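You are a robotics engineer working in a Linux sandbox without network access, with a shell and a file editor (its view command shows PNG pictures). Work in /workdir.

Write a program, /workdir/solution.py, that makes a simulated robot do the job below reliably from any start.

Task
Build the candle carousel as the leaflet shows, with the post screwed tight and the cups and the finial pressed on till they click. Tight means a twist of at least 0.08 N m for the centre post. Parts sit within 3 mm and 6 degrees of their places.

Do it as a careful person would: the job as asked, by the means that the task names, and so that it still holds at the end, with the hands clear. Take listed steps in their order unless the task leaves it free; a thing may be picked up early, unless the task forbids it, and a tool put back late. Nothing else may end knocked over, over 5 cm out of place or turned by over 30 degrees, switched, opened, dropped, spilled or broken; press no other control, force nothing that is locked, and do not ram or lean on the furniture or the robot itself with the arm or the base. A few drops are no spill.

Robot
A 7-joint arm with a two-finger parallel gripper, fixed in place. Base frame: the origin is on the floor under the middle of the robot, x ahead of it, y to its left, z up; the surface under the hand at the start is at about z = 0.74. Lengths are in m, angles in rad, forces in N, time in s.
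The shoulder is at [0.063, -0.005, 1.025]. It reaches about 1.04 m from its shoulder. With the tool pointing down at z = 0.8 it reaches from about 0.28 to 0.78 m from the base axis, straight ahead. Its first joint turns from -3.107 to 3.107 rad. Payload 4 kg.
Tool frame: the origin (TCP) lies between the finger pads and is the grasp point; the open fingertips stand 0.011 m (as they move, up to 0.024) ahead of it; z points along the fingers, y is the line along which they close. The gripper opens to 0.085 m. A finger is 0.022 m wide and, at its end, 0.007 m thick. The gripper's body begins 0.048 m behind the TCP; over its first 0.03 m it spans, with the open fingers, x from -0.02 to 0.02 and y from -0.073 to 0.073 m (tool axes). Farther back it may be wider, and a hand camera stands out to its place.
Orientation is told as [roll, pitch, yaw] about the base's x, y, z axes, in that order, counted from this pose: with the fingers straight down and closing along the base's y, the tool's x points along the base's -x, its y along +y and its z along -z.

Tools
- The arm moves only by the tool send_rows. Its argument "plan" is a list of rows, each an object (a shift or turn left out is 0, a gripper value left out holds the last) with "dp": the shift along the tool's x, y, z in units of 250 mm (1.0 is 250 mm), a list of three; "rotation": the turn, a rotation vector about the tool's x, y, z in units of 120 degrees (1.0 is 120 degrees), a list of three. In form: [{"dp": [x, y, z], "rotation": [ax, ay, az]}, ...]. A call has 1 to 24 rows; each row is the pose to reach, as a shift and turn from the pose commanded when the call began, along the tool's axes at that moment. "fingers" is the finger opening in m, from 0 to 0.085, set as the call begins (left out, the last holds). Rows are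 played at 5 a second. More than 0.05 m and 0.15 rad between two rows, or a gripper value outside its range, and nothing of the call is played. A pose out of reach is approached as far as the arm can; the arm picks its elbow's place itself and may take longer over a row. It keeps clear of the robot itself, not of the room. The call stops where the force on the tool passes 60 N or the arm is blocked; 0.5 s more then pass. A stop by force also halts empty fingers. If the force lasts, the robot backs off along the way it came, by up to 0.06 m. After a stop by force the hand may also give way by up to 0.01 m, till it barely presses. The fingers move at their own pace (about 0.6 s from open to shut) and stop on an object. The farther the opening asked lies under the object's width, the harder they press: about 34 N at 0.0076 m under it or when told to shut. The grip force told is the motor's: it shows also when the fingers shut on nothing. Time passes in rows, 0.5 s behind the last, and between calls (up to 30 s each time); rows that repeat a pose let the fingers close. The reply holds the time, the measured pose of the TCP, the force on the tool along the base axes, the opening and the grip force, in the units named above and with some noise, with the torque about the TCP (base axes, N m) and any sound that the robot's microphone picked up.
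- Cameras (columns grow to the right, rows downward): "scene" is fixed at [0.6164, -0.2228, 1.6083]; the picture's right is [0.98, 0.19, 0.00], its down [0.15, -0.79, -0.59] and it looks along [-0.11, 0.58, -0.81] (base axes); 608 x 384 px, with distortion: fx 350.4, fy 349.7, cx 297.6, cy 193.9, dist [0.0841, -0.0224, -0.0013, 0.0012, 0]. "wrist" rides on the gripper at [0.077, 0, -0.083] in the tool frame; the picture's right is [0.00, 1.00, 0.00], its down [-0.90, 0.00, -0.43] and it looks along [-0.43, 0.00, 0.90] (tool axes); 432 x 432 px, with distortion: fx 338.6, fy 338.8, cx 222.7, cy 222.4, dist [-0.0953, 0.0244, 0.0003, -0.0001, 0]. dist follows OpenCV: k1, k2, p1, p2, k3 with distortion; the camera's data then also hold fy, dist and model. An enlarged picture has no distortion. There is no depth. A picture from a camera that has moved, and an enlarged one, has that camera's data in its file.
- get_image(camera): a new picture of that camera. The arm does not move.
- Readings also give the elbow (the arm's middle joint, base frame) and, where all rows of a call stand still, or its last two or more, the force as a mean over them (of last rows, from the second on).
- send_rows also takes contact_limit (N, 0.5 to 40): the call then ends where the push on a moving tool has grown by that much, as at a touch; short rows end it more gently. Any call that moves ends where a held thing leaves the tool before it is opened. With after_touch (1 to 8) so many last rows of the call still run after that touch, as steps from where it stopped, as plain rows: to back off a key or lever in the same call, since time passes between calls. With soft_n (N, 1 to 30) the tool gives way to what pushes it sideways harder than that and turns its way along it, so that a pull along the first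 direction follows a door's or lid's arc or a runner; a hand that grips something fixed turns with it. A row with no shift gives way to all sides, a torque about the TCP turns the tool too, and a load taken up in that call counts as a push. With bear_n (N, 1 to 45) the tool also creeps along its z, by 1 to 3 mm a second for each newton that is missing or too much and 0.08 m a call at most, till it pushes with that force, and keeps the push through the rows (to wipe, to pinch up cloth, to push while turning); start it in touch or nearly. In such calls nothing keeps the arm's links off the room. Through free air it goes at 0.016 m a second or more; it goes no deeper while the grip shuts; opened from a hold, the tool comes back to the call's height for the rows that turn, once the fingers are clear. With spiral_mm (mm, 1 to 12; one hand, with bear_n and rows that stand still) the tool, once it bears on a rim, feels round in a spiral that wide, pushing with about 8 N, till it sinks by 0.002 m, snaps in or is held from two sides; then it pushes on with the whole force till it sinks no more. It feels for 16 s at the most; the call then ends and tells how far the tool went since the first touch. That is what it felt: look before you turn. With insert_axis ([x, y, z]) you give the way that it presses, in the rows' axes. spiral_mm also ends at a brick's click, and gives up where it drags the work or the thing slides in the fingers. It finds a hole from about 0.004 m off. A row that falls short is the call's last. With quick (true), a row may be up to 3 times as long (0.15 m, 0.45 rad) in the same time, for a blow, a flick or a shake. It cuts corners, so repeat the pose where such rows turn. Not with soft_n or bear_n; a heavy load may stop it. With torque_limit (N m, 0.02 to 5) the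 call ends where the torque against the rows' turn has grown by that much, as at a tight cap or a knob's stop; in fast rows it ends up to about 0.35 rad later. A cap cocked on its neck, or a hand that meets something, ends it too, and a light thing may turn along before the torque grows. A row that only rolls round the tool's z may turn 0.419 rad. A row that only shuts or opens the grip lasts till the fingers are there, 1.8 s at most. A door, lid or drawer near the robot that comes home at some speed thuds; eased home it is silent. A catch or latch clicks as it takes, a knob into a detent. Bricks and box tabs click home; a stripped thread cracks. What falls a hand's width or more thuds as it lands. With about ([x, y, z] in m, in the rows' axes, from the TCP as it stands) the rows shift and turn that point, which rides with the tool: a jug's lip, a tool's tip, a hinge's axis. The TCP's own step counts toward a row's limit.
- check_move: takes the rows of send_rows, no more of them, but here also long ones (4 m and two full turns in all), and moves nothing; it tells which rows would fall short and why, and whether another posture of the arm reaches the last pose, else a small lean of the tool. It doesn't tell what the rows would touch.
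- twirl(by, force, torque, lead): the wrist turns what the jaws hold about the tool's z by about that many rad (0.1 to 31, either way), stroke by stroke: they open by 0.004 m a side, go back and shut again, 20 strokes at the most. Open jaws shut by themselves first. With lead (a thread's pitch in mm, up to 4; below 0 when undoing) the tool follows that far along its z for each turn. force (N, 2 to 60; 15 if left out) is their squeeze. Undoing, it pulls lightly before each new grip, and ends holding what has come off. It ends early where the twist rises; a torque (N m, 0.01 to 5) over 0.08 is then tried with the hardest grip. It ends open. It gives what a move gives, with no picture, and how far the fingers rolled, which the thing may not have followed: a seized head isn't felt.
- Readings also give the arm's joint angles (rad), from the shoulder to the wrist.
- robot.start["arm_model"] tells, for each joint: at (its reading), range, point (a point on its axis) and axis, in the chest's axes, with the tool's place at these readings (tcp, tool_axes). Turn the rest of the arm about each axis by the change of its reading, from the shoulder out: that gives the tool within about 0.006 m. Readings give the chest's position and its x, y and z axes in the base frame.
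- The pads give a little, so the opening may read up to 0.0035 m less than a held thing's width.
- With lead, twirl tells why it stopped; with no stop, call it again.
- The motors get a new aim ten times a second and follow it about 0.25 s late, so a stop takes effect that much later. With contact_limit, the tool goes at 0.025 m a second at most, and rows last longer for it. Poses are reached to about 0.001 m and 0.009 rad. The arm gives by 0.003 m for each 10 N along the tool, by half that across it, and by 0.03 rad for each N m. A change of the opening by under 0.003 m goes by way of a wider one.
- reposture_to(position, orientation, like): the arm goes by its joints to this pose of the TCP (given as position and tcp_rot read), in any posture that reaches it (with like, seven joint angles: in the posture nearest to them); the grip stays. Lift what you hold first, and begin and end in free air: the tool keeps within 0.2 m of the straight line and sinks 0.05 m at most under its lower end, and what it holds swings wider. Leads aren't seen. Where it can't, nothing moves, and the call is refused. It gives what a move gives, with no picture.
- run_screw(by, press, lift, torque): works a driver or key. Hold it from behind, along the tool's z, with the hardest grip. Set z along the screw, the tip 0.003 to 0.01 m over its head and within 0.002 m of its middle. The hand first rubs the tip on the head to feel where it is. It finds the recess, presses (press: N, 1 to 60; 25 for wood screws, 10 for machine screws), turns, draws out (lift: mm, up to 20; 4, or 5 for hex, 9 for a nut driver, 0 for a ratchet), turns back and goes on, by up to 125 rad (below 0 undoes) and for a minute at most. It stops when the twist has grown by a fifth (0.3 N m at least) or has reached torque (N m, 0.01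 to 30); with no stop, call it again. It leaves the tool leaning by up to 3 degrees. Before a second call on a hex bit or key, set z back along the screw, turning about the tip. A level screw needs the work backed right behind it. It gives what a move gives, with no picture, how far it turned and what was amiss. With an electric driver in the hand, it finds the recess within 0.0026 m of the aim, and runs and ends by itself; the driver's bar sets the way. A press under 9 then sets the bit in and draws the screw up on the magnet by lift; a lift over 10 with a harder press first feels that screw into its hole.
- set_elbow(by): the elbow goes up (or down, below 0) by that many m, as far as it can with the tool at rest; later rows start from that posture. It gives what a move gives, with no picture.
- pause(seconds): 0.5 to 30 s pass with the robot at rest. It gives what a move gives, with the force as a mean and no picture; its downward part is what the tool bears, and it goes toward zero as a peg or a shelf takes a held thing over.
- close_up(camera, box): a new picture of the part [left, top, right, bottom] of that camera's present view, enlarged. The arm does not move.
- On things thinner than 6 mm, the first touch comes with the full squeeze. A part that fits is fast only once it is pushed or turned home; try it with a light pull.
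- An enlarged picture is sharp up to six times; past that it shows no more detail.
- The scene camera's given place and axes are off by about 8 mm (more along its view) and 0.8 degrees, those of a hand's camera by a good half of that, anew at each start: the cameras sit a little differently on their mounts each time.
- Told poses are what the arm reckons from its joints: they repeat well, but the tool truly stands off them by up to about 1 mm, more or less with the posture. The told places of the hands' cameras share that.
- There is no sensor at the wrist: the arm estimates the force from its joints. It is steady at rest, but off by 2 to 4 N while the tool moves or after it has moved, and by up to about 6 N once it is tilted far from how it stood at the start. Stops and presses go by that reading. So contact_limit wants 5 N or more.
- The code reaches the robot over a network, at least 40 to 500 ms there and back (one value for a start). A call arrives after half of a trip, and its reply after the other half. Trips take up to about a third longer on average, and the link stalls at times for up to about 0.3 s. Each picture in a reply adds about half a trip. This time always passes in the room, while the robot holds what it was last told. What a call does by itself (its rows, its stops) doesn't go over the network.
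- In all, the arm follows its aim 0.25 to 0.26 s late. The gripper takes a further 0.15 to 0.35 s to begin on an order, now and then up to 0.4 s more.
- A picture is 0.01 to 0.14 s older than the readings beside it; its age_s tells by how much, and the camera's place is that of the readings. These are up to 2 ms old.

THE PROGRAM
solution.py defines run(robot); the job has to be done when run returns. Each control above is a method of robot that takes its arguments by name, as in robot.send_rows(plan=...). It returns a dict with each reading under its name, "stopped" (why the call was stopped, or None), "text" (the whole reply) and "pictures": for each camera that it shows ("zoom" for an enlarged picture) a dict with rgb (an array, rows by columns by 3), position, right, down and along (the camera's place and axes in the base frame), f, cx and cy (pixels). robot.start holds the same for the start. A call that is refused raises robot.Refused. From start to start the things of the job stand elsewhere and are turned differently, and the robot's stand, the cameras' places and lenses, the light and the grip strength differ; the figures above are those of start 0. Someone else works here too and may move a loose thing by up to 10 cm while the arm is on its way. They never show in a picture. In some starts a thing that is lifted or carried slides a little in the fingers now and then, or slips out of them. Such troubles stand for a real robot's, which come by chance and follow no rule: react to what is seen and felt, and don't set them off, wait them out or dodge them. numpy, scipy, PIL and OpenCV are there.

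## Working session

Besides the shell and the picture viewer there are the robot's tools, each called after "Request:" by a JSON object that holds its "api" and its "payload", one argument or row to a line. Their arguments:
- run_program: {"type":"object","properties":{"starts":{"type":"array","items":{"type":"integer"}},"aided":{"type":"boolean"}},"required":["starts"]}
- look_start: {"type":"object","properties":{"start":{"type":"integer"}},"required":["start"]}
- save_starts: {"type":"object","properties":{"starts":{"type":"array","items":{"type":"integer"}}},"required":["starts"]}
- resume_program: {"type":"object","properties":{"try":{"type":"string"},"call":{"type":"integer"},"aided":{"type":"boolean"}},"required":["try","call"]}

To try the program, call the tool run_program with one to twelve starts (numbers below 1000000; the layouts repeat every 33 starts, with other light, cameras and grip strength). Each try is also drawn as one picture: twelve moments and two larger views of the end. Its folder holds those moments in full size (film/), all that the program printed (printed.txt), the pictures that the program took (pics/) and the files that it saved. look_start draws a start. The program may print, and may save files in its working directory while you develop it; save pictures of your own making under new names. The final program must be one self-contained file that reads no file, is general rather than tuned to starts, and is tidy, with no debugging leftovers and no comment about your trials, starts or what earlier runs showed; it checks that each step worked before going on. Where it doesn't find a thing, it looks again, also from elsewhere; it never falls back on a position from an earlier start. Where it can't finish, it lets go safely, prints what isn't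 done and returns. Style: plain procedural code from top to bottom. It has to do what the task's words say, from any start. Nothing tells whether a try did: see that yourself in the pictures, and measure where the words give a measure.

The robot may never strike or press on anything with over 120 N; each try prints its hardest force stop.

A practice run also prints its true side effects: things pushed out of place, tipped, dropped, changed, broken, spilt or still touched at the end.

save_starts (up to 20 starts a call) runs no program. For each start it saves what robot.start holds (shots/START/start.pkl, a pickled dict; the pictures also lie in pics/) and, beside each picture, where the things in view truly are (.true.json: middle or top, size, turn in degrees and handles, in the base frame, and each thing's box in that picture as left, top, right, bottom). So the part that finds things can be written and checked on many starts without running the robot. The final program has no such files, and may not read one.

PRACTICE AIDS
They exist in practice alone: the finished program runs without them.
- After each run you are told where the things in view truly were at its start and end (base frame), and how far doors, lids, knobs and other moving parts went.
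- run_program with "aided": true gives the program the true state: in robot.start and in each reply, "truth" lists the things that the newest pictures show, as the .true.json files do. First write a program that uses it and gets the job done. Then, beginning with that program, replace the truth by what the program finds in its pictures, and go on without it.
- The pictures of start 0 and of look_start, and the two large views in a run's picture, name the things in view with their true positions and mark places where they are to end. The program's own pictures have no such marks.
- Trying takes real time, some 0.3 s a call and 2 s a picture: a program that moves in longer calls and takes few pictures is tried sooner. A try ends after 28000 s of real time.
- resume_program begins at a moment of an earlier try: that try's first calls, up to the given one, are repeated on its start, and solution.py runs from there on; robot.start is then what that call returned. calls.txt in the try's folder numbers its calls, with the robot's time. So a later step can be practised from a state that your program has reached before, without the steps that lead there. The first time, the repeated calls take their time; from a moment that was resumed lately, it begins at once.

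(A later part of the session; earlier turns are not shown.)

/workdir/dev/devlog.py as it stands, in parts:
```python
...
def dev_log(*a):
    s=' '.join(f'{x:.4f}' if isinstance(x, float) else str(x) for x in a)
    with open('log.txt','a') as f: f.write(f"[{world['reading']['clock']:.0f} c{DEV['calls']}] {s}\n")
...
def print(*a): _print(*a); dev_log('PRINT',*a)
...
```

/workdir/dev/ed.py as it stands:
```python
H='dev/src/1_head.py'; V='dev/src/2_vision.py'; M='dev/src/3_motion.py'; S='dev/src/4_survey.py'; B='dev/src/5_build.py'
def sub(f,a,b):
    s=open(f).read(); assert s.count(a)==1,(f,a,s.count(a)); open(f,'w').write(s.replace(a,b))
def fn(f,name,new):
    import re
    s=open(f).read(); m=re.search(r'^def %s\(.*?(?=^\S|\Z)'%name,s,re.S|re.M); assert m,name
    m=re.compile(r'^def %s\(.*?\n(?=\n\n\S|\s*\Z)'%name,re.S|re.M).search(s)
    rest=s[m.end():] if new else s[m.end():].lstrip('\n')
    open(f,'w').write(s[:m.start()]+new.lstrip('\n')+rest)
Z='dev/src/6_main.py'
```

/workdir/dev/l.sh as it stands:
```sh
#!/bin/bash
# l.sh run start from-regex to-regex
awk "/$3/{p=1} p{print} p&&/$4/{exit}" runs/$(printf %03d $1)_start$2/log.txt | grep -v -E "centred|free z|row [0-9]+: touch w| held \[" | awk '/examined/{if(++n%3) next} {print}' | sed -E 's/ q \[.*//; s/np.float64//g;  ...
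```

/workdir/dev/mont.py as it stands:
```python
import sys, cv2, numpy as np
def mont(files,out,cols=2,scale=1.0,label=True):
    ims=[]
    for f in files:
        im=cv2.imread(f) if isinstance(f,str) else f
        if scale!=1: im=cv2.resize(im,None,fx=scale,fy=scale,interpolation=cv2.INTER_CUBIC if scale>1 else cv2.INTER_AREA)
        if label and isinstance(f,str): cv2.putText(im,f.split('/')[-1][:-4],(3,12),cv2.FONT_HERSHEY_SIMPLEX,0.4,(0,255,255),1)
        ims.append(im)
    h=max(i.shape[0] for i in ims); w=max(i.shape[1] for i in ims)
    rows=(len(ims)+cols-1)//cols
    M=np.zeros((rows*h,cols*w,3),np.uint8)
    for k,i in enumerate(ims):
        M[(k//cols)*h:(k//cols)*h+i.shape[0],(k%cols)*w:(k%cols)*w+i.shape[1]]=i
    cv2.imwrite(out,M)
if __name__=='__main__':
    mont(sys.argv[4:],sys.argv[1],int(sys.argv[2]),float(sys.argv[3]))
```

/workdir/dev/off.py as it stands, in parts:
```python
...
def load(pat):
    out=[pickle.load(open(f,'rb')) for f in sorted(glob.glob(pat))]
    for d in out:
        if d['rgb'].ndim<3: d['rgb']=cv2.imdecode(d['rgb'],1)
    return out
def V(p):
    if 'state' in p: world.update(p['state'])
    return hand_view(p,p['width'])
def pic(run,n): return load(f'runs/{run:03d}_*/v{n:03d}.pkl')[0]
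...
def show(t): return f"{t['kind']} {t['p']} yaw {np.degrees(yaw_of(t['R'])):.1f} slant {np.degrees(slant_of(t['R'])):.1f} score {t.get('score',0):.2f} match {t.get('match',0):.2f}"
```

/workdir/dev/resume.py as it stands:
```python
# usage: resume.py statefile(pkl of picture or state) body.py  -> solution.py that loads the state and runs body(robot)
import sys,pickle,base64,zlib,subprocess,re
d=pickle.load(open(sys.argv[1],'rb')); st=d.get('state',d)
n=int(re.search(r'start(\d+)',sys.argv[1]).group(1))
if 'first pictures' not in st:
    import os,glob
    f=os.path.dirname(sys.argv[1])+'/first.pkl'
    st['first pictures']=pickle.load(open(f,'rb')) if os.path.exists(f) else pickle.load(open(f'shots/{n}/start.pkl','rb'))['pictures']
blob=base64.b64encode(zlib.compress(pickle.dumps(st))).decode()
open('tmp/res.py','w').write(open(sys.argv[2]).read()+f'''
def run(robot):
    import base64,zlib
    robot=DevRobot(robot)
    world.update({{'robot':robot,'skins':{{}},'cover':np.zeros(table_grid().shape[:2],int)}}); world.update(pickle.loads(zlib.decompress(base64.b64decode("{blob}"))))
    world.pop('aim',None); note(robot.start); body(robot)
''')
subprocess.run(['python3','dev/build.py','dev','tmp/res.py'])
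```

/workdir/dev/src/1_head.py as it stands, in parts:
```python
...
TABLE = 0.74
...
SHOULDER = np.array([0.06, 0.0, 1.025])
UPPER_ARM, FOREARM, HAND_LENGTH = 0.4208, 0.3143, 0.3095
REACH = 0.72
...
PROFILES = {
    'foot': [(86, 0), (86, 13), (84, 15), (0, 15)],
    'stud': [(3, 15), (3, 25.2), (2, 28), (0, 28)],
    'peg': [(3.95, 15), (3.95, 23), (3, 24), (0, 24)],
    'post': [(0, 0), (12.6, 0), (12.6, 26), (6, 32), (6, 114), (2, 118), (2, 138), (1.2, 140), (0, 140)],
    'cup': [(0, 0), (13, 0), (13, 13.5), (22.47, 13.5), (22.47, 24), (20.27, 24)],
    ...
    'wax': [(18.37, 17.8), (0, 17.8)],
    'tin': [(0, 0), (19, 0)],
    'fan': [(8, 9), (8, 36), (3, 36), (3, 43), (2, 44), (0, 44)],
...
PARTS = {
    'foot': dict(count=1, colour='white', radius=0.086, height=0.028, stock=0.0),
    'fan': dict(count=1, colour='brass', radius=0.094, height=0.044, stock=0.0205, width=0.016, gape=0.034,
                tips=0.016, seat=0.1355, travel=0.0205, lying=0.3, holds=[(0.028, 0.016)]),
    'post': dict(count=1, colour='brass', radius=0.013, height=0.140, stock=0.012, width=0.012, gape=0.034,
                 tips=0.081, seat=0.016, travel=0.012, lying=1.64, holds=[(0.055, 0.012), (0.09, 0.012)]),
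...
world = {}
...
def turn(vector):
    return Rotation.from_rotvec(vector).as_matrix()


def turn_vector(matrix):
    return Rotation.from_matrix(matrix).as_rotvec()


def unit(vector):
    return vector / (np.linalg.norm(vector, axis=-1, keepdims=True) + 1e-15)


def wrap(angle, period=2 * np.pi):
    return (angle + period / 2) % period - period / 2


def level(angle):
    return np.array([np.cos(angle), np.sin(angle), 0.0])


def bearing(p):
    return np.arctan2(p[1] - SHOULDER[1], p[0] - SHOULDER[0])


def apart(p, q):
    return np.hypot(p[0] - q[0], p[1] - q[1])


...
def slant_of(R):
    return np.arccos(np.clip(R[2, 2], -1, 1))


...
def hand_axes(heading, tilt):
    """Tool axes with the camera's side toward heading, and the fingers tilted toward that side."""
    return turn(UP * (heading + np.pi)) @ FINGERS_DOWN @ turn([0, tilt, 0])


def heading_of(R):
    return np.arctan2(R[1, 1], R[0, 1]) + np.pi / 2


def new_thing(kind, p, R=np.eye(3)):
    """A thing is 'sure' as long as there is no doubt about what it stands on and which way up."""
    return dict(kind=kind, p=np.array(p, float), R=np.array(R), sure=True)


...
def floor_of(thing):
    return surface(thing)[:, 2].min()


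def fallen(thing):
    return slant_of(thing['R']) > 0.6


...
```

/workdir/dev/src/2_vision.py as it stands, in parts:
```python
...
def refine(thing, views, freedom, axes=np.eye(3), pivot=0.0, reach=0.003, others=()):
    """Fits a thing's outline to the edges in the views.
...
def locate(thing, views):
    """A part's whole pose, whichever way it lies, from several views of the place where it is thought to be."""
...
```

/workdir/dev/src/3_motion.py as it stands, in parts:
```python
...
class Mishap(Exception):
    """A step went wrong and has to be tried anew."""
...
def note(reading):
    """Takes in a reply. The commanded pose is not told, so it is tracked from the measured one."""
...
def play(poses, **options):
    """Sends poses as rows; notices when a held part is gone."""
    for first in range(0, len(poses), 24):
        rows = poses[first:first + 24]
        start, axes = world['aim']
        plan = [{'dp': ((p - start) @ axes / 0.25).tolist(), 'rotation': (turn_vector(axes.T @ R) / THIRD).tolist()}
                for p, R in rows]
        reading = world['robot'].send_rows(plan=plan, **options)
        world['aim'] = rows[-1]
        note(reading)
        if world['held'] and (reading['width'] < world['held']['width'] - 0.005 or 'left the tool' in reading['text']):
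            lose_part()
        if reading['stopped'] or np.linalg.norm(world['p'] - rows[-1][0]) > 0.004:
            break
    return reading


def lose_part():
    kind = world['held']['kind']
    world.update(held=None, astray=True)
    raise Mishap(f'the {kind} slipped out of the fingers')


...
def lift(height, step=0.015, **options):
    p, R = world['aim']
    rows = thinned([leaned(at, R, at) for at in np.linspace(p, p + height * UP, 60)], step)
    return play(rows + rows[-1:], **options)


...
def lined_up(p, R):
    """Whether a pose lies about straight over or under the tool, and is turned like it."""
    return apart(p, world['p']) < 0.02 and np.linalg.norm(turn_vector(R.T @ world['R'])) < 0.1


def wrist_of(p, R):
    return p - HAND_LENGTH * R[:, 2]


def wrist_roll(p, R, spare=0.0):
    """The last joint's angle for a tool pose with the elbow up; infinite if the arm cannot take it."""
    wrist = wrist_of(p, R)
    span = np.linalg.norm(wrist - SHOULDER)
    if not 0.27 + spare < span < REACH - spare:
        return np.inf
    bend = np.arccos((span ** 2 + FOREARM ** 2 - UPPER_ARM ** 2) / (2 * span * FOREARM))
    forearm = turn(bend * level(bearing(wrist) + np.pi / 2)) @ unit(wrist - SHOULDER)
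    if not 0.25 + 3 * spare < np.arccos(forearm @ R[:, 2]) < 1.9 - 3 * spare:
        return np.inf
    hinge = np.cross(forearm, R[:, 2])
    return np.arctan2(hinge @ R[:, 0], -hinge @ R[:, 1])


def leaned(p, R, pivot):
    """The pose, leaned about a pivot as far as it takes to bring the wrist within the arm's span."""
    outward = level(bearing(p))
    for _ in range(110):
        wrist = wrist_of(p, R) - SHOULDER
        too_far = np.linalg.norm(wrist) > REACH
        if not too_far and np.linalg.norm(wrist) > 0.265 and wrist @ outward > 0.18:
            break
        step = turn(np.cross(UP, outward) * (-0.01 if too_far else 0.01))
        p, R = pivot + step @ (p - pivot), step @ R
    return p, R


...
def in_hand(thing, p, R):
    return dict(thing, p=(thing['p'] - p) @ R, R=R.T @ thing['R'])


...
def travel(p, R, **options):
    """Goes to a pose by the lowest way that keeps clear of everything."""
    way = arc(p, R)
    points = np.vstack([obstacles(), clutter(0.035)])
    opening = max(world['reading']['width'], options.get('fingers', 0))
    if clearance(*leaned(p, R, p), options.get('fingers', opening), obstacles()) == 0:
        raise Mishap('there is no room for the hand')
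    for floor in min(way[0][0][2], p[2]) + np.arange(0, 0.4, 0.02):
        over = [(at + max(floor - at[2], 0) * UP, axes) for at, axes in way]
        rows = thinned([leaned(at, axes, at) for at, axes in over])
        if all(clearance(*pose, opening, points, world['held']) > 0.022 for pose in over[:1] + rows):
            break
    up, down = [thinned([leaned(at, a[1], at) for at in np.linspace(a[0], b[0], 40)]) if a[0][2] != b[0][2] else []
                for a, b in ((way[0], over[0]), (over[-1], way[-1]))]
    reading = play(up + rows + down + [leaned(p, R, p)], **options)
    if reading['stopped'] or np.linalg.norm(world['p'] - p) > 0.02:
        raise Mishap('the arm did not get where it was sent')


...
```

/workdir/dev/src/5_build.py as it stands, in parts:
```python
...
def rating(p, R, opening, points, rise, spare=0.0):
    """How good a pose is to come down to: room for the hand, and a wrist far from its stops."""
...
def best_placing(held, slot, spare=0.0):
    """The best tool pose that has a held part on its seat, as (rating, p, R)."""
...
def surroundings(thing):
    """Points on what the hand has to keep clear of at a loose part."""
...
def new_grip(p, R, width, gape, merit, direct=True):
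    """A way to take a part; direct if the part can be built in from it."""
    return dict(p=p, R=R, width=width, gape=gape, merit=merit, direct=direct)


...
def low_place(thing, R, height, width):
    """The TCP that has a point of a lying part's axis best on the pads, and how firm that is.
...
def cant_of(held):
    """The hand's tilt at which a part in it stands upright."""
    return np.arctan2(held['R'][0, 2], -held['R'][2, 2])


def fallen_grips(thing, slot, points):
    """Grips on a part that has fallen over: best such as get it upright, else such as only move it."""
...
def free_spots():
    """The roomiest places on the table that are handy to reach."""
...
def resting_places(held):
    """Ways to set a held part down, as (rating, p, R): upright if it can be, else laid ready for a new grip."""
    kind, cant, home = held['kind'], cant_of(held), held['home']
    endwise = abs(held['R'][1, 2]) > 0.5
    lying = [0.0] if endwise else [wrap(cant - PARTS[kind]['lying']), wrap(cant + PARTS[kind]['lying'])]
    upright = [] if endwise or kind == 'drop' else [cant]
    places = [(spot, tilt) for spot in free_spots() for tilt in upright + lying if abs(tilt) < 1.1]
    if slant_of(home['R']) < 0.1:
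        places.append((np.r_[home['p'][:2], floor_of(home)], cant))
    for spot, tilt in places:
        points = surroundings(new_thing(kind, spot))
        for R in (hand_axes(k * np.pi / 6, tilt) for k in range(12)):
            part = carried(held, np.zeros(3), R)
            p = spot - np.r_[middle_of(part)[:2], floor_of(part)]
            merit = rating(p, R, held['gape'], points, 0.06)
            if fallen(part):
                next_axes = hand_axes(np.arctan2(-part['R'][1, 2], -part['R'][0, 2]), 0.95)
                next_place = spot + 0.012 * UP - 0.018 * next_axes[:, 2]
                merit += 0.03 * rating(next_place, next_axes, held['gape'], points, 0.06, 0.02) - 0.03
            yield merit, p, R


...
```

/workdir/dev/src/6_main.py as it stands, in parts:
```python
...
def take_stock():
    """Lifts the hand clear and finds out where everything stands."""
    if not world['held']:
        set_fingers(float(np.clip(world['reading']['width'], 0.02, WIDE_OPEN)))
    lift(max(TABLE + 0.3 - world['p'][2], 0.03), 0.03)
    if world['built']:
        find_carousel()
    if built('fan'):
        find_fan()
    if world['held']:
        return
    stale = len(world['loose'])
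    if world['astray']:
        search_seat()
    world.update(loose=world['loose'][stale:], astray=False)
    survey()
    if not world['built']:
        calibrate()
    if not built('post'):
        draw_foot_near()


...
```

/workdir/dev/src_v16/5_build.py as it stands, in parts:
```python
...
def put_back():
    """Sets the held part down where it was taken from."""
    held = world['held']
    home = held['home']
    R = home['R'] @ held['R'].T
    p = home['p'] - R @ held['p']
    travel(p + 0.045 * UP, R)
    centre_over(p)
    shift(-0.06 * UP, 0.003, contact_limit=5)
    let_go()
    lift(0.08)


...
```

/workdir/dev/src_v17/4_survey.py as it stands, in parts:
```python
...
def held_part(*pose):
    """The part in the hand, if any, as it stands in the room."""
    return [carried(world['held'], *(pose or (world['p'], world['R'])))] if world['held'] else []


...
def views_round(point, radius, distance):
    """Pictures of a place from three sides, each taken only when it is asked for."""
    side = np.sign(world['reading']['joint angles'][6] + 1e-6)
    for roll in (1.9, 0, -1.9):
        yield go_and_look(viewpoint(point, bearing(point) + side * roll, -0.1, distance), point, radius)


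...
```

Request:
{"api": "resume_program", "payload": {
  "try": "018_start37",
  "call": 227,
  "aided": true
}}

```text
start 37: the program ran to its end; ended at 1339 s after 353 calls; force stops 0; side effects: none; picture: runs/019_start37/film.png
truly, at the start (base frame, m): carousel foot middle [0.534, 0.426, 0.754], turned -135.0 degrees; tealight middle [0.406, 0.259, 0.749], turned -17.0 degrees; tealight middle [0.324, 0.619, 0.749], turned 20.0 degrees; tealight middle [0.27, 0.675, 0.749], turned 71.0 degrees; carousel fan middle [0.791, 0.148, 0.783], turned -43.0 degrees; hanging drop middle [0.504, 0.255, 0.777], turned -45.0 degrees; hanging drop middle [0.536, 0.223, 0.777], turned -45.0 degrees; hanging drop middle [0.568, 0.191, 0.778], turned -45.0 degrees; brass cup middle [0.502, 0.604, 0.752], turned 49.0 degrees; brass cup middle [0.37, 0.464, 0.752], turned -74.0 degrees; brass cup middle [0.191, 0.63, 0.752], turned -155.0 degrees; centre post middle [0.689, 0.266, 0.822], turned -43.0 degrees; flame finial middle [0.484, 0.141, 0.758], turned 127.0 degrees
truly, at the end (base frame, m): 
Trying again: the tealight cannot be taken
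Trying again: row 1 steps farther than a row can; nothing moved
Trying again: the tealight cannot be built in as it is held
Trying again: the tealight cannot be taken
Trying again: the arm did not get where it was sent
Trying again: the arm did not get where it was sent
Trying again: the arm did not get where it was sent
Not done: tealight 1, tealight 2, tealight 3, fan 1, finial 1, drop 1, drop 2, drop 3; the arm did not get where it was sent.
```

```bash
cd /workdir && bash dev/l.sh 19 37 "STEP" "cannot be taken" | head -90
```

```text
c17 STEP tealight 0 cpu 7.2910
c23 v10 examined tealight [450.8 329. 755.3] slant 179.5 sc 0.97 m 0.90 |T d [-0.2 1.1 -2.7] tilt 180 moved [ 3.38 -0.72 1.14] 0.6deg
c23 grip -0.0579 roll 0.6493 tilt -0.0200 0.0380 False
c26 v11 near tealight [451. 328. 755.3] slant 179.3 sc 0.97 m 0.74 |T d [ 0. -0.1 -2.7] tilt 180 moved [-0.87 0.39 -0.01] 1.2deg
c32 v14 examined tealight [450.7 328.9 755.5] slant 179.0 sc 0.97 m 0.83 |T d [-0.2 1.1 -2.5] tilt 180 moved [-0. 0.07 -0.18] 0.4deg
c32 grip -0.0577 roll 0.7623 tilt -0.0200 0.0380 False
c36 v15 near tealight [451.2 328.2 755.5] slant 179.4 sc 0.97 m 0.80 |T d [ 0.2 0.1 -2.5] tilt 180 moved [-0.7 0.51 -0.01] 1.5deg
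c40 v16 gripped tealight [451.8 327.6 755.5] slant 178.5 sc 0.97 m 0.71 |T d [ 0.8 -0.6 -2.5] tilt 180 moved [-0.51 0.63 0. ] 0.9deg
c42 v17 in hand tealight [451.3 324.8 792.1] slant 179.7 m 1.00 |T d [ 0.3 -4.2 -4.9] tilt 180 moved [-2.96 0.31 2.9 ] 1.6deg
c42 SLID tealight [-2.77 0.31 2.91] [0.04 1.57 0.04]
c42 PRINT set down -1 None False
c44 v18 in hand tealight [451.3 327.6 795.2] slant 179.2 m 1.00 |T d [ 0.4 -3.5 -4.8] tilt 179 moved [-0.13 -0.25 0.1 ] 0.0deg
c44 v18 locked tealight [451.3 327.7 795.3] slant 179.3 m 1.00 |T d [ 0.4 -3.3 -4.7] tilt 179 moved [-0.01 -0.25 -0.05] 0.1deg
c53 v21 examined tealight [450.7 332.8 755.5] slant 178.9 sc 0.97 m 0.88 |T d [-0.3 1. -2.5] tilt 180 moved [-4.31 -1.68 -0.49] 1.8deg
c53 grip -0.0578 roll 0.3464 tilt -0.0200 0.0380 False
c56 v22 near tealight [450.6 331.9 755.5] slant 179.4 sc 0.97 m 0.81 |T d [-0.4 -0.2 -2.5] tilt 180 moved [-0.86 0.34 -0.01] 1.6deg
c60 v23 gripped tealight [450.5 331.1 755.5] slant 179.0 sc 0.97 m 0.81 |T d [ 0.4 -1.1 -2.5] tilt 180 moved [-0.78 0.34 0. ] 0.4deg
c62 v24 in hand tealight [449.2 328.2 793.5] slant 179.8 m 1.00 |T d [-1.8 -3.8 -5.5] tilt 180 moved [-3.32 0.24 2.8 ] 1.2deg
c62 SLID tealight [-3.15 0.25 2.8 ] [-0.03 1.21 0. ]
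c62 PRINT set down -1 None False
c64 v25 in hand tealight [450.3 331.7 795.9] slant 179.4 m 1.00 |T d [-1.8 -3.4 -5.1] tilt 179 moved [-0.18 -0.2 0.12] 0.1deg
c64 v25 locked tealight [450.4 331.9 796.1] slant 179.6 m 1.00 |T d [-1.7 -3.2 -4.9] tilt 179 moved [-0.01 -0.21 -0.07] 0.1deg
c73 v28 examined tealight [451.9 335.9 755.6] slant 178.8 sc 0.97 m 0.81 |T d [-0.1 1.1 -2.4] tilt 180 moved [-3.41 -3.2 -0.34] 1.8deg
c73 grip -0.0578 roll -0.2443 tilt -0.0200 0.0380 False
c76 v29 near tealight [451.4 335.4 755.6] slant 179.4 sc 0.97 m 0.79 |T d [-0.7 0.4 -2.4] tilt 180 moved [-0.67 0.18 -0.02] 1.4deg
c80 v30 gripped tealight [451.3 335.4 755.6] slant 179.0 sc 0.97 m 0.76 |T d [ 0.2 -0.6 -2.4] tilt 180 moved [-0.09 -0.04 0.01] 0.5deg
c82 v31 in hand tealight [448.8 334.3 792.8] slant 179.9 m 0.96 |T d [-3.2 -1.7 -5.2] tilt 180 moved [-3.54 0.45 3.02] 1.1deg
c82 SLID tealight [-3.39 0.45 3.02] [-0.03 1.08 -0.01]
c82 PRINT set down -1 None False
c84 v32 in hand tealight [451.6 335.6 795.4] slant 179.4 m 0.97 |T d [-3.5 -1.3 -4.6] tilt 179 moved [-0.16 -0.33 0.04] 0.0deg
c84 v32 locked tealight [451.7 335.7 795.6] slant 179.5 m 0.97 |T d [-3.3 -1.2 -4.4] tilt 179 moved [-0.01 -0.34 -0.13] 0.1deg
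c93 v35 examined tealight [455. 337.5 755.3] slant 178.8 sc 0.96 m 0.76 |T d [ 0.1 0.7 -2.7] tilt 180 moved [-1.09 -3.87 0.4 ] 1.3deg
c93 grip -0.0576 roll 0.6248 tilt -0.0200 0.0380 False
c97 v36 near tealight [455.2 336.8 755.4] slant 179.3 sc 0.96 m 0.77 |T d [ 0.2 -0.3 -2.6] tilt 180 moved [-0.67 0.3 -0.01] 1.9deg
c101 v37 gripped tealight [455.4 336.6 755.4] slant 179.1 sc 0.96 m 0.81 |T d [ 0.4 -0.6 -2.6] tilt 180 moved [-0.16 0.28 -0. ] 0.2deg
c103 v38 in hand tealight [455.2 333.3 793.2] slant 179.8 m 1.00 |T d [ 0.3 -3.7 -4.8] tilt 180 moved [-3.3 0.6 2.65] 1.1deg
c103 SLID tealight [-3.16 0.59 2.65] [ 0.08 1.14 -0.02]
c103 PRINT set down -1 None False
c105 v39 in hand tealight [455. 336.5 795. ] slant 179.3 m 1.00 |T d [-0. -3.6 -5. ] tilt 179 moved [-0.01 -0.06 0.13] 0.1deg
c105 v39 locked tealight [455. 336.5 795.1] slant 179.4 m 1.00 |T d [-0. -3.6 -4.9] tilt 179 moved [ 0. -0.06 0.12] 0.1deg
c114 v42 examined tealight [455.9 340.9 755.6] slant 178.8 sc 0.97 m 0.88 moved [-3.74 -1.95 -0.47] 1.7deg
c114 grip -0.0589 roll 0.0468 tilt 0.1500 0.0380 False
c117 v43 near tealight [455.9 340.1 755.7] slant 179.3 sc 0.97 m 0.82 moved [-0.55 0.55 -0.02] 1.0deg
c121 v44 gripped tealight [456. 339.8 755.6] slant 179.3 sc 0.97 m 0.78 |T d [-0.1 -0.3 -2.4] tilt 180 moved [-0.17 0.3 0. ] 0.9deg
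c123 v45 in hand tealight [454.1 338.2 792.6] slant 179.7 m 0.98 |T d [-1.9 -2.8 -5.4] tilt 180 moved [-2.99 0.17 3.45] 1.1deg
c123 SLID tealight [-2.88 0.18 3.45] [-0.06 1.06 0.04]
c123 PRINT set down -1 None False
c125 v46 in hand tealight [456.1 339.6 795.6] slant 179.3 m 0.98 |T d [-2. -2.3 -5.4] tilt 179 moved [ 0.09 0.19 -0.25] 0.0deg
c125 v46 locked tealight [456.1 339.6 795.5] slant 179.2 m 0.98 |T d [-2.1 -2.4 -5.5] tilt 179 moved [ 0. 0.19 -0.12] 0.1deg
c128 PRINT Trying again: the tealight cannot be taken
```

View /workdir/runs/019_start37/film.png

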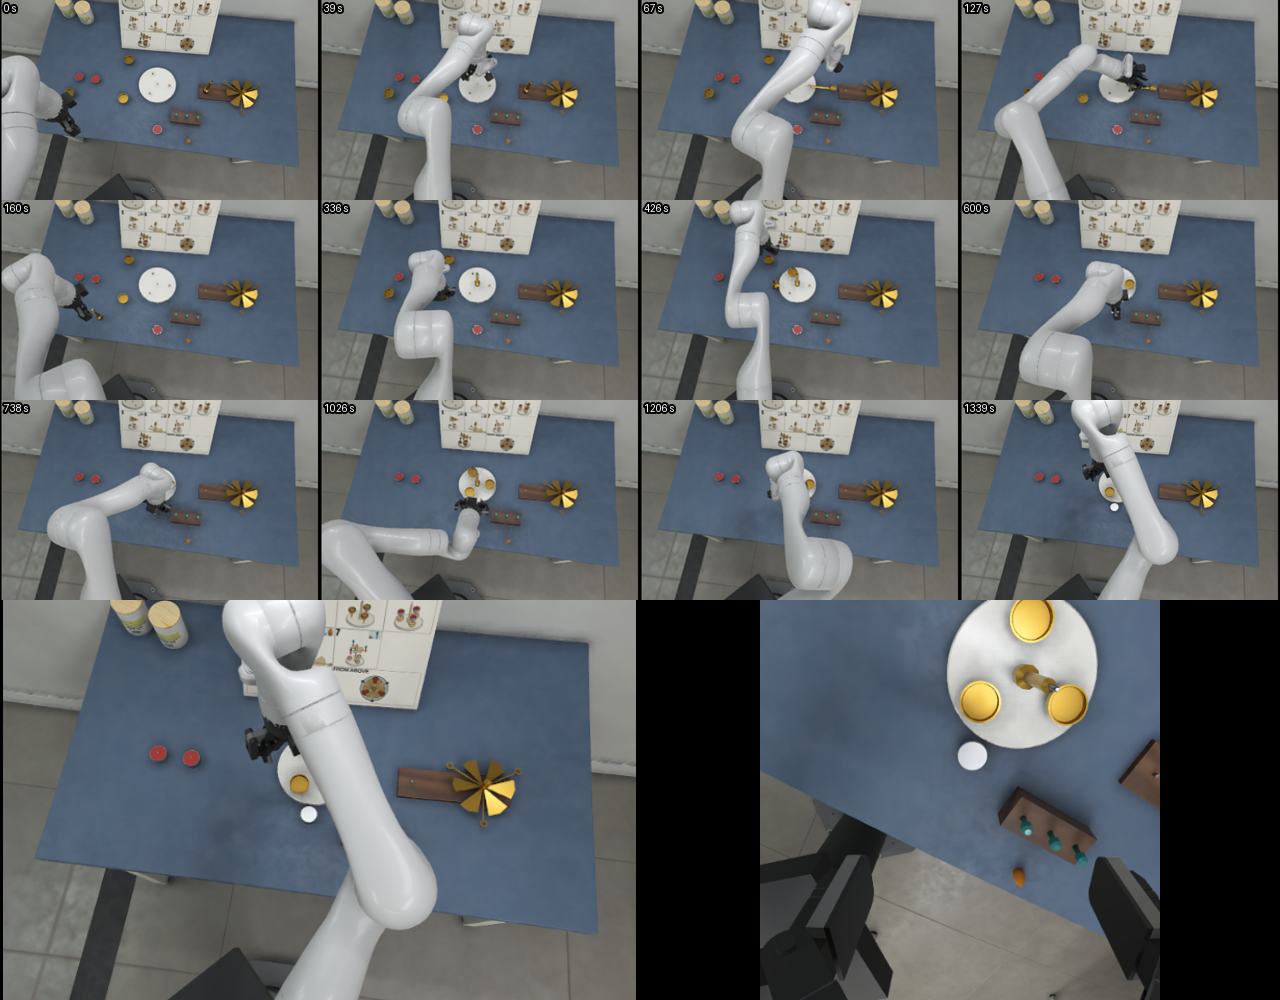

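```bash
cd /workdir && grep -E "STEP|PRINT|>>|grip " runs/019_start37/log.txt | sed -n 12,70p | cut -c1-200; grep -h STEP runs/016_*/log.txt | sed -E 's/.*q \[//; s/\]//' | python3 -c "
import sys,numpy as np
q=np.array([[float(x) for x in l.split()] for l in sys.stdin]); print(q.min(0),q.max(0))"; python3 -c "
import pickle
d=pickle.load(open('shots/0/start.pkl','rb')); m=d['arm_model']; print(m)"
```

```text
[814 c114]   grip -0.0589 roll 0.0468 tilt 0.1500 0.0380 False
[834 c123] PRINT set down -1 None False
[843 c128] PRINT Trying again: the tealight cannot be taken
[861 c139] STEP tealight 0 cpu 58.9399 q [ 0.99  0.06  1.04  1.64 -0.11  0.92  0.11]
[880 c145]   grip -0.0597 roll 0.2506 tilt 0.1500 0.0380 False
[903 c154] PRINT set down -1 None False
[926 c165]   grip -0.0601 roll 0.1627 tilt 0.1500 0.0380 False
[947 c174] PRINT set down -1 None False
[972 c187]   grip -0.0593 roll 0.0724 tilt 0.1500 0.0380 False
[993 c196] PRINT set down -1 None False
[1000 c199]   >> stopped in row 15: touch w 0.0371 g 13.8000 q [ 1.13  0.88  0.7   1.7  -0.86  0.74  0.76]
[1016 c207]   grip -0.0496 roll -0.0082 tilt -0.7000 0.0380 False
[1036 c216] PRINT set down -1 None False
[1043 c217]   >> out of reach, approached as far as the arm can: row 24 (row 24: joint 6 at its end (1 is at the shoulder); short by 0.001 m and 0.105 rad) w 0.0371 g 12.9000 q [ 0.48  1.21 -0.35  0.5
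[1043 c218] PRINT Trying again: row 1 steps farther than a row can; nothing moved
[1045 c220]   >> out of reach, approached as far as the arm can: row 1 (row 1: joint 6 at its end (1 is at the shoulder); short by 0.022 m and 0.0 rad) w 0.0371 g 13.1000 q [ 0.47  1.19 -0.35  0.51 -0
[1048 c222] STEP tealight 0 cpu 95.9345 q [ 0.59  0.81 -0.04  0.8  -0.07  1.52 -1.77]
[1048 c222] PRINT Trying again: the tealight cannot be built in as it is held
[1048 c223] PRINT set down -1 None False
[1087 c239] STEP tealight 0 cpu 100.5053 q [-0.08  0.07 -0.12  1.6   0.02  0.93 -0.01]
[1104 c245]   grip -0.0640 roll 0.5442 tilt -0.0200 0.0380 False
[1124 c254] PRINT set down -1 None False
[1131 c257]   >> stopped in row 15: touch w 0.0371 g 13.1000 q [ 0.51  0.88 -0.36  1.51  0.39  0.84  0.25]
[1147 c265]   grip -0.0520 roll 0.0026 tilt -0.7000 0.0380 False
[1180 c275]   grip -0.0488 roll -0.0324 tilt -0.7000 0.0380 False
[1206 c284]   grip -0.0487 roll -0.0301 tilt -0.7000 0.0380 False
[1234 c294] PRINT set down -1 None False
[1255 c304]   >> out of reach, approached as far as the arm can: row 8 (row 8: joint 6, 7 at its end (1 is at the shoulder); short by 0.002 m and 0.157 rad) w 0.0850 g 0.0000 q [ 0.25  1.5  -1.94  1.3
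[1255 c305]   grip -0.0675 roll -0.3513 tilt -0.0200 0.0380 False
[1275 c314] PRINT set down -1 None False
[1287 c320]   >> out of reach, approached as far as the arm can: row 11 (row 11: joint 6, 7 at its end (1 is at the shoulder); short by 0.001 m and 0.14 rad) w 0.0850 g 0.0000 q [ 0.21  1.58 -1.97  1.
[1295 c325]   grip -0.0767 roll -0.4186 tilt -0.0200 0.0380 False
[1316 c334] PRINT set down -1 None False
[1324 c339] PRINT Trying again: the tealight cannot be taken
[1331 c343]   >> out of reach, approached as far as the arm can: row 9 (row 9: joint 6, 7 at its end (1 is at the shoulder); short by 0.005 m and 0.087 rad) w 0.0850 g 0.0000 q [ 0.37  1.17 -1.83  0.9
[1331 c343] PRINT Trying again: the arm did not get where it was sent
[1333 c346]   >> out of reach, approached as far as the arm can: row 1 (row 1: joint 6, 7 at its end (1 is at the shoulder); short by 0.021 m and 0.0 rad) w 0.0850 g 0.0000 q [ 0.37  1.16 -1.83  0.94 
[1334 c347]   >> out of reach, approached as far as the arm can: row 1 (row 1: joint 6, 7 at its end (1 is at the shoulder); short by 0.007 m and 0.122 rad) w 0.0850 g 0.0000 q [ 0.37  1.16 -1.83  0.9
[1334 c347] PRINT Trying again: the arm did not get where it was sent
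[1337 c350]   >> out of reach, approached as far as the arm can: row 1 (row 1: joint 6, 7 at its end (1 is at the shoulder); short by 0.021 m and 0.0 rad) w 0.0850 g 0.0000 q [ 0.37  1.14 -1.83  0.93 
[1338 c351]   >> out of reach, approached as far as the arm can: row 1 (row 1: joint 6, 7 at its end (1 is at the shoulder); short by 0.007 m and 0.122 rad) w 0.0850 g 0.1000 q [ 0.37  1.15 -1.83  0.9
[1338 c351] PRINT Trying again: the arm did not get where it was sent
[1339 c353]   >> out of reach, approached as far as the arm can: row 1 (row 1: joint 6, 7 at its end (1 is at the shoulder); short by 0.021 m and 0.0 rad) w 0.0850 g 0.0000 q [ 0.36  1.12 -1.81  0.93 
[1339 c353] PRINT Not done: tealight 1, tealight 2, tealight 3, fan 1, finial 1, drop 1, drop 2, drop 3; the arm did not get where it was sent.
[-0.65 -0.04 -1.13  0.54 -0.69  0.42 -2.73] [1.28 1.11 0.87 2.16 0.89 1.69 2.19]
{'at': [0.49445, 0.31102, -0.25272, 1.66766, 0.0829, 1.17513, 2.3733], 'range': [[-3.05433, 3.05433], [-2.19911, 2.19911], [-3.05433, 3.05433], [0.03491, 2.53073], [-3.05433, 3.05433], [-2.04204, 2.04204], [-3.05433, 3.05433]], 'point': [[0.06, 0.0, -0.1284], [0.0625, -0.0047, 0.0], [0.1222, 0.0202, 0.2003], [0.1746, 0.0555, 0.4011], [0.3086, 0.1937, 0.3209], [0.3788, 0.2617, 0.2799], [0.3784, 0.2616, 0.1124]], 'axis': [[0.0, 0.0, 1.0], [-0.4746, 0.8802, 0.0], [-0.2694, -0.1452, -0.952], [-0.6691, 0.7392, 0.0765], [-0.6633, -0.6405, 0.387], [-0.6946, 0.7194, 0.0001], [0.0013, 0.0011, 1.0]], 'slides': [False, False, False, False, False, False, False], 'tcp': [0.3782, 0.2614, -0.0296], 'tool_axes': [[-1.0, 0.0005, 0.0013], [0.0005, 1.0, -0.0011], [-0.0013, -0.0011, -1.0]]}
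```

```bash
cd /workdir; bash dev/l.sh 19 37 "c207\]" "c218\]" | head -20; tail -3 runs/019_start37/calls.txt; cat > tmp/a.py <<'E'
exec(open('dev/off.py').read())
for r in (19,18.6,18.3,18):
    PROFILES['tin']=[(0,0),(r,0)]
    P=[pic(19,n) for n in (8,9,10)]; vs=[V(p) for p in P]
    x=[x for x in world['loose'] if not x['sure']][0]
    f=locate(x,vs); print(r,show(f))
    v=V(pic(19,17)); h=held_part(*v['tool'])[0]; print('   ',show(refine(h,[v],[.01,.01,.01,.01,.01,.01])),[t['centre'] for t in pic(19,17)['truth'] if t['name']=='tealight'])
world.update(pickle.load(open('runs/019_start37/state_17.pkl','rb')))
v=V(pic(19,11)); x=[x for x in world['loose'] if not x['sure']][0]; x['p'][2]=0.758
G=list(fallen_grips(x,0,surroundings(x)))
for t in np.linspace(-.7,1,11):
    g=max([g for g in G if abs(np.arcsin(g['R'][2,0])-t)<.01],key=lambda g:g['merit']); print(round(t,2),g['merit'],low_place(x,g['R'],.012,.038)[1],rating(g['p'],g['R'],.05,surroundings(x),.06))
E
python3 tmp/a.py; python3 dev/mont.py tmp/m.jpg 4 0.7 runs/019_start37/v00[89]_*.jpg runs/019_start37/v01[167]_*.jpg runs/019_start37/v08[123]_*.jpg
```

```text
c207 v75 examined tealight [458.7 348.2 762.8] slant 154.1 sc 0.88 m 0.76 |T d [ 0.5 0.9 -1.3] tilt 154 moved [-0.35 2.35 -3.71] 25.9deg
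c207 grip -0.0496 roll -0.0082 tilt -0.7000 0.0380 False
c210 v76 near tealight [460.5 349.5 762.7] slant 152.7 sc 0.88 m 0.79 |T d [ 2.7 2.2 -1.3] tilt 154 moved [-2.26 -0.26 0.09] 2.2deg
c214 v77 gripped tealight [463. 351.9 762.7] slant 150.5 sc 0.88 m 0.51 |T d [ 6. 5.1 -1.2] tilt 155 moved [-3.45 0.06 0.05] 3.7deg
c216 v78 in hand tealight [463. 351.7 803.9] slant 154.2 m 0.98 |T d [ 4.8 4.5 -0.2] tilt 154 moved [ 1.2 -0.11 -0.76] 3.8deg
c216 v78 locked tealight [464.3 352.9 803.5] slant 153.4 m 0.98 |T d [ 6.1 5.8 -0.5] tilt 154 moved [-0.53 -0.12 -0.43] 3.0deg
c216 SLID tealight [ 0. -0.14 -0.15] [-0.01 3.02 0.27]
c216 PRINT set down -1 None False
c217 >> out of reach, approached as far as the arm can: row 24 (row 24: joint 6 at its end (1 is at the shoulder); short by 0.001 m and 0.105 rad) w 0.0371 g 12.9000
c218 PRINT Trying again: row 1 steps farther than a row can; nothing moved
577 1337.6 s send_rows
578 1337.8 s close_up
579 1338.9 s send_rows
19 tealight [0.4508 0.329  0.7553] yaw 156.2 slant 179.5 score 0.97 match 0.90
    tealight [0.4513 0.3247 0.792 ] yaw -126.9 slant 179.7 score 0.00 match 1.00 [[0.451, 0.329, 0.788], [0.324, 0.619, 0.749], [0.27, 0.675, 0.749]]
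18.6 tealight [0.4504 0.329  0.7559] yaw -83.6 slant 177.0 score 0.91 match 0.83
    tealight [0.4513 0.3264 0.794 ] yaw -124.8 slant 179.7 score 0.00 match 1.00 [[0.451, 0.329, 0.788], [0.324, 0.619, 0.749], [0.27, 0.675, 0.749]]
18.3 tealight [0.4508 0.3295 0.7565] yaw -3.9 slant 176.4 score 0.87 match 0.88
    tealight [0.4513 0.3277 0.7955] yaw -124.9 slant 179.7 score 0.00 match 1.00 [[0.451, 0.329, 0.788], [0.324, 0.619, 0.749], [0.27, 0.675, 0.749]]
18 tealight [0.4509 0.329  0.7573] yaw -172.3 slant 179.2 score 0.82 match 0.94
    tealight [0.4513 0.329  0.797 ] yaw -125.1 slant 179.7 score 0.00 match 1.00 [[0.451, 0.329, 0.788], [0.324, 0.619, 0.749], [0.27, 0.675, 0.749]]Traceback (most recent call last):
  File "/workdir/tmp/a.py", line 9, in <module>
    v=V(pic(19,11)); x=[x for x in world['loose'] if not x['sure']][0]; x['p'][2]=0.758
                       ~~~~~~~~~~~~~~~~~~~~~~~~~~~~~~~~~~~~~~~~~~~~^^^
IndexError: list index out of range
```

View /workdir/tmp/m.jpg

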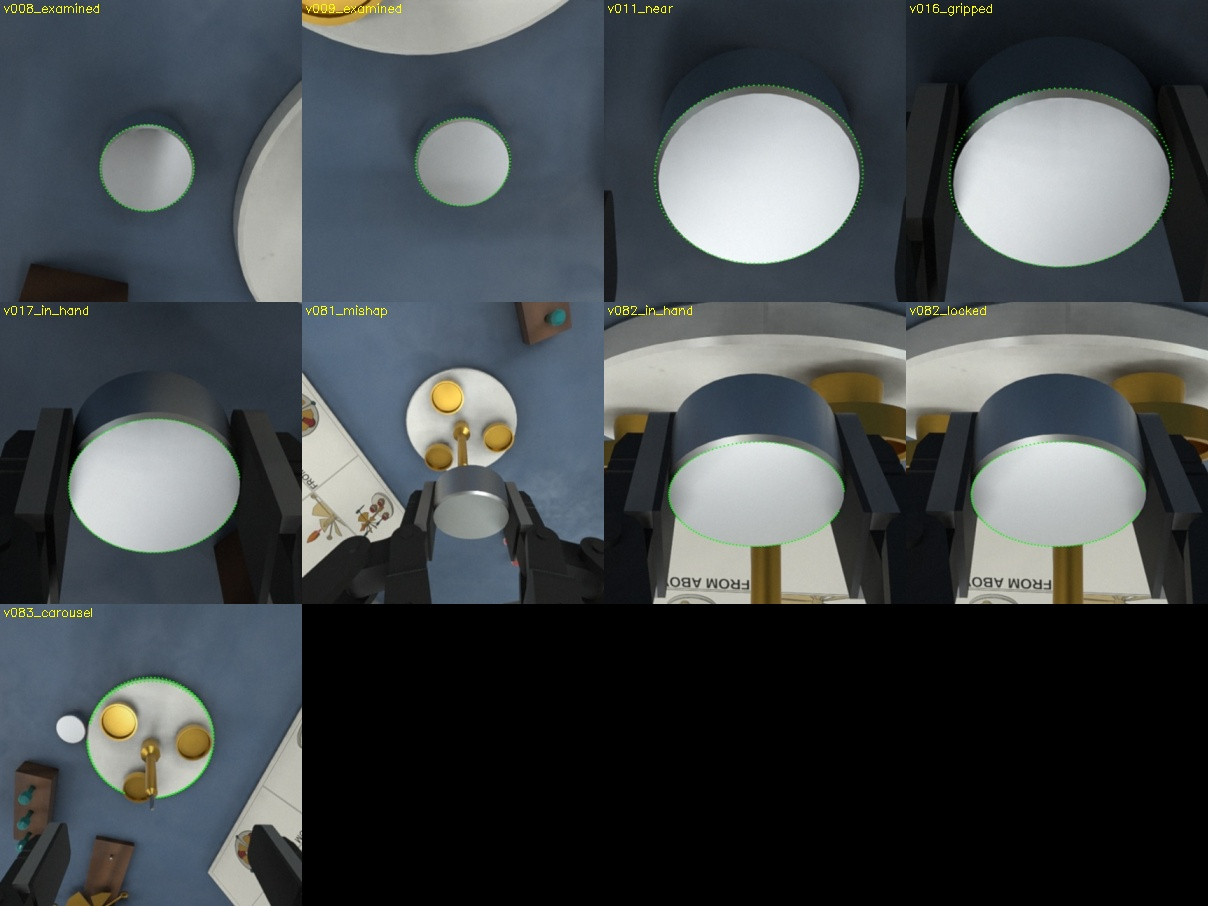

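```bash
cd /workdir && sed -i "s/'tin': \[(0, 0), (19, 0)\]/'tin': [(0, 0), (18, 0)]/" dev/src/1_head.py && cat > tmp/a.py <<'E'
exec(open('dev/off.py').read())
world.update(pickle.load(open('runs/019_start37/state_17.pkl','rb')))
v=V(pic(19,11)); x=[x for x in world['loose'] if fallen(x)][0]; x['p'][2]=0.758
G=list(fallen_grips(x,0,surroundings(x)))
for t in np.linspace(-.7,1,11):
    g=max([g for g in G if abs(np.arcsin(g['R'][2,0])-t)<.01],key=lambda g:g['merit']); print(round(t,2),g['merit'],low_place(x,g['R'],.012,.038)[1],rating(g['p'],g['R'],.05,surroundings(x),.06), np.degrees(heading_of(g['R'])))
print(len(x['beside']))
E
python3 tmp/a.py
```

```text
-0.7 -0.04655667041066451 0.0022910666511034663 0.014163951410977092 198.08285558085632
-0.53 -0.04763884302593428 0.003 0.008367354425020635 78.08285558085635
-0.36 -0.04935884302593428 0.0035 0.008995996420531184 78.08285558085635
-0.19 -0.05107884302593428 0.003999999999999999 0.015729950252750147 78.08285558085635
-0.02 -0.05279884302593428 0.0045000000000000005 0.015678598967079405 78.08285558085635
0.15 -0.05193880371287146 0.004 0.011643254820844634 18.08285558085629
0.32 -0.0502921218889391 0.0035 0.013796667547514756 78.08285558085635
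0.49 -0.050330732313760534 0.003 0.005967755781884245 -71.91714441914371
0.66 -0.04782790033180366 0.00278059873528703 0.006443379016850886 108.0828555808563
0.83 -0.15404326486460168 0.0025 -0.10198446115173024 138.08285558085635
1.0 -0.15134203894120093 0.0025 -0.10200323522832949 138.08285558085635
90
```

```bash
cd /workdir && cat > tmp/e.py <<'E'
exec(open('dev/ed.py').read())
fn(B,'fallen_grips','''
def resting_tilts(held, spare=0.0):
    """The hand's tilts at which the part in it would rest on the table, as (its quarter turns from upright, tilt)."""
    kind, lying = held['kind'], PARTS[held['kind']]['lying']
    if abs(held['R'][1, 2]) > 0.5:
        return [(1, 0.0)]
    slants = [(0, 0)] * (kind != 'drop') + [(1, lying), (1, -lying)] + [(2, np.pi)] * (kind in ('cup', 'tealight'))
    tilts = [(turns, wrap(cant_of(held) + slant)) for turns, slant in slants]
    return [(turns, tilt) for turns, tilt in tilts if -0.86 + spare < tilt < 1.1 - spare]


def fallen_grips(thing, slot, points):
    """Grips on a part that has fallen over: best such as get it upright, else such as turn or move it."""
    kind, part, axis = thing['kind'], PARTS[thing['kind']], thing['R'][:, 2]
    holds = [(0, height, width) for height, width in part['holds']]
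    if part['height'] < 0.07 and abs(axis[2]) < 0.2:
        holds.append((np.pi / 2, part['height'] / 2, part['height']))
    headings = np.arctan2(axis[1], axis[0]) + np.arange(0, 6.2, np.pi / 6 if axis[2] < -0.99 else np.pi)
    for number, (across, height, width) in enumerate(holds):
        for R in (hand_axes(heading + across, tilt) for heading in headings for tilt in np.linspace(-0.7, 1, 11)):
            p, firmness = low_place(thing, R, height, width)
            merit = min(rating(p, R, width + 0.012, points, 0.06), 0.008) + 2 * firmness - 0.003 * number
            held = in_hand(thing, p, R)
            direct = (number == 0 and merit > -0.5 and abs(cant_of(held)) < (1.3 if kind == 'drop' else 0.3)
                      and best_placing(held, slot, 0.013)[0] > 0)
            turns, tilt = (0, cant_of(held)) if direct else min(resting_tilts(held, 0.1), default=(4, 0))
            merit -= 0.02 * max(turns, number > 0) + 0.004 * abs(tilt)
            yield new_grip(p, R, width, width + 0.012, merit, direct)
''')
sub(B,'''    kind, cant, home = held['kind'], cant_of(held), held['home']
    endwise = abs(held['R'][1, 2]) > 0.5
    lying = [0.0] if endwise else [wrap(cant - PARTS[kind]['lying']), wrap(cant + PARTS[kind]['lying'])]
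    upright = [] if endwise or kind == 'drop' else [cant]
    places = [(spot, tilt) for spot in free_spots() for tilt in upright + lying if abs(tilt) < 1.1]
    if slant_of(home['R']) < 0.1:
        places.append((np.r_[home['p'][:2], floor_of(home)], cant))
    for spot, tilt in places:
        points = surroundings(new_thing(kind, spot))
''','''    home = held['home']
    places = [(spot, turns, tilt) for spot in free_spots() for turns, tilt in resting_tilts(held)]
    if slant_of(home['R']) < 0.1:
        places.append((np.r_[home['p'][:2], floor_of(home)], 0, cant_of(held)))
    for spot, turns, tilt in places:
        points = surroundings(new_thing(held['kind'], spot))
''')
sub(B,'''            merit = rating(p, R, held['gape'], points, 0.06)
            if fallen(part):
''','''            merit = rating(p, R, held['gape'], points, 0.06) - 0.04 * turns
            if turns == 1:
''')
sub(B,"points, 0.06, 0.02) - 0.03\n","points, 0.06, 0.02)\n")
sub(M,"if reading['stopped'] or np.linalg.norm(world['p'] - rows[-1][0]) > 0.004:","if reading['stopped'] or not reached(*rows[-1], 0.004, 0.02):")
sub(M,'''def lose_part():''','''def reached(p, R, distance, angle):
    return np.linalg.norm(world['p'] - p) < distance and np.linalg.norm(turn_vector(R.T @ world['R'])) < angle


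def lose_part():''')
sub(M,"return apart(p, world['p']) < 0.02 and np.linalg.norm(turn_vector(R.T @ world['R'])) < 0.1","return reached(np.r_[p[:2], world['p'][2]], R, 0.02, 0.1)")
fn(M,'wrist_roll','''
def forearm_to(wrist):
    """The forearm's direction with the elbow up."""
    span = np.linalg.norm(wrist - SHOULDER)
    bend = np.arccos(np.clip((span ** 2 + FOREARM ** 2 - UPPER_ARM ** 2) / (2 * span * FOREARM), -1, 1))
    return turn(bend * level(bearing(wrist) + np.pi / 2)) @ unit(wrist - SHOULDER)


def wrist_roll(p, R, spare=0.0):
    """The last joint's angle for a tool pose with the elbow up; infinite if the arm cannot take it."""
    wrist = wrist_of(p, R)
    forearm = forearm_to(wrist)
    if not (0.27 + spare < np.linalg.norm(wrist - SHOULDER) < REACH - spare
            and 0.25 + 3 * spare < np.arccos(forearm @ R[:, 2]) < 1.9 - 3 * spare):
        return np.inf
    hinge = np.cross(forearm, R[:, 2])
    return np.arctan2(hinge @ R[:, 0], -hinge @ R[:, 1])


def raise_elbow():
    """Brings the elbow back up if it has wandered out to one side."""
    aside = level(bearing(wrist_of(world['p'], world['R'])) + np.pi / 2)
    if abs((world['reading']['elbow'] - SHOULDER) @ aside) > 0.1:
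        dev_log('ELBOW', (world['reading']['elbow'] - SHOULDER) @ aside, np.array(world['reading']['joint angles']), world['p'] * 1e3)  #D
        note(world['robot'].set_elbow(by=0.3))
        dev_log('ELBOW now', (world['reading']['elbow'] - SHOULDER) @ aside, np.array(world['reading']['joint angles']), world['p'] * 1e3)  #D
''')
sub(M,'''as far as it takes to bring the wrist within the arm's span."""''','''as far as it takes to bring it within the arm's span and the wrist's bend."""''')
sub(M,"too_far = np.linalg.norm(wrist) > REACH\n","too_far = np.linalg.norm(wrist) > REACH or forearm_to(wrist + SHOULDER) @ R[:, 2] < np.cos(1.95)\n")
sub(M,'''    if reading['stopped'] or np.linalg.norm(world['p'] - p) > 0.02:
        raise Mishap('the arm did not get where it was sent')
''','''    if reading['stopped'] or not reached(*leaned(p, R, p), 0.02, 0.2):
        raise Mishap('the arm did not get where it was sent')
    raise_elbow()
''')
sub(Z,'''    lift(max(TABLE + 0.3 - world['p'][2], 0.03), 0.03)
''','''    lift(max(TABLE + 0.3 - world['p'][2], 0.03), 0.03)
    raise_elbow()
''')
E
python3 tmp/e.py; ls runs/019_start37/*mishap*; cat > tmp/body3.py <<'E'
def body(robot):
    take_stock()
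    for i in range(6):
        for v in views_round(np.array([0.45,0.33,0.75]),0.06,0.2): dev_log('q',np.array(world['reading']['joint angles']))
E
python3 dev/resume.py runs/019_start37/$(ls runs/019_start37 | grep mishap | tail -1 | cut -c1-4).pkl tmp/body3.py
```

```text
runs/019_start37/v047_mishap.jpg
runs/019_start37/v079_mishap.jpg
runs/019_start37/v081_mishap.jpg
runs/019_start37/v123_mishap.jpg
runs/019_start37/v124_mishap.jpg
runs/019_start37/v125_mishap.jpg
runs/019_start37/v126_mishap.jpgTraceback (most recent call last):
  File "/workdir/dev/resume.py", line 8, in <module>
    st['first pictures']=pickle.load(open(f,'rb')) if os.path.exists(f) else pickle.load(open(f'shots/{n}/start.pkl','rb'))['pictures']
                                                                                         ~~~~^^^^^^^^^^^^^^^^^^^^^^^^^^^^^
FileNotFoundError: [Errno 2] No such file or directory: 'shots/37/start.pkl'
```

Request:
{"api": "resume_program", "payload": {
  "try": "019_start37",
  "call": 578,
  "aided": true
}}

```text
start 37: the program ran to its end; ended at 1361 s after 29 calls; force stops 0; side effects: none; picture: runs/020_start37/film.png
truly, at the start (base frame, m): carousel foot middle [0.534, 0.426, 0.754], turned -135.0 degrees; tealight middle [0.406, 0.259, 0.749], turned -17.0 degrees; tealight middle [0.324, 0.619, 0.749], turned 20.0 degrees; tealight middle [0.27, 0.675, 0.749], turned 71.0 degrees; carousel fan middle [0.791, 0.148, 0.783], turned -43.0 degrees; hanging drop middle [0.504, 0.255, 0.777], turned -45.0 degrees; hanging drop middle [0.536, 0.223, 0.777], turned -45.0 degrees; hanging drop middle [0.568, 0.191, 0.778], turned -45.0 degrees; brass cup middle [0.502, 0.604, 0.752], turned 49.0 degrees; brass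 cup middle [0.37, 0.464, 0.752], turned -74.0 degrees; brass cup middle [0.191, 0.63, 0.752], turned -155.0 degrees; centre post middle [0.689, 0.266, 0.822], turned -43.0 degrees; flame finial middle [0.484, 0.141, 0.758], turned 127.0 degrees
truly, at the end (base frame, m): carousel foot middle [0.535, 0.426, 0.754], turned -135.0 degrees; tealight middle [0.459, 0.347, 0.749], turned -103.0 degrees; tealight middle [0.324, 0.619, 0.749], turned 20.0 degrees; tealight middle [0.27, 0.675, 0.749], turned 71.0 degrees; carousel fan middle [0.791, 0.148, 0.783], turned -43.0 degrees; hanging drop middle [0.504, 0.255, 0.777], turned -45.0 degrees; hanging drop middle [0.536, 0.223, 0.777], turned -45.0 degrees; hanging drop middle [0.568, 0.191, 0.778], turned -45.0 degrees; brass cup middle [0.48, 0.412, 0.768], turned 79.0 degrees; brass cup middle [0.574, 0.387, 0.768], turned -103.0 degrees; brass cup middle [0.549, 0.48, 0.768], turned -125.0 degrees; centre post middle [0.535, 0.426, 0.826], turned 0.0 degrees; flame finial middle [0.484, 0.141, 0.758], turned 127.0 degrees; drop block middle [0.536, 0.223, 0.757], turned -45.0 degrees
Trying again: the arm did not get where it was sent
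Trying again: the arm did not get where it was sent
Trying again: the arm did not get where it was sent
Trying again: the arm did not get where it was sent
Trying again: the arm did not get where it was sent
Trying again: the arm did not get where it was sent
Trying again: the arm did not get where it was sent
Not done: tealight 1, tealight 2, tealight 3, fan 1, finial 1, drop 1, drop 2, drop 3; the arm did not get where it was sent.
```

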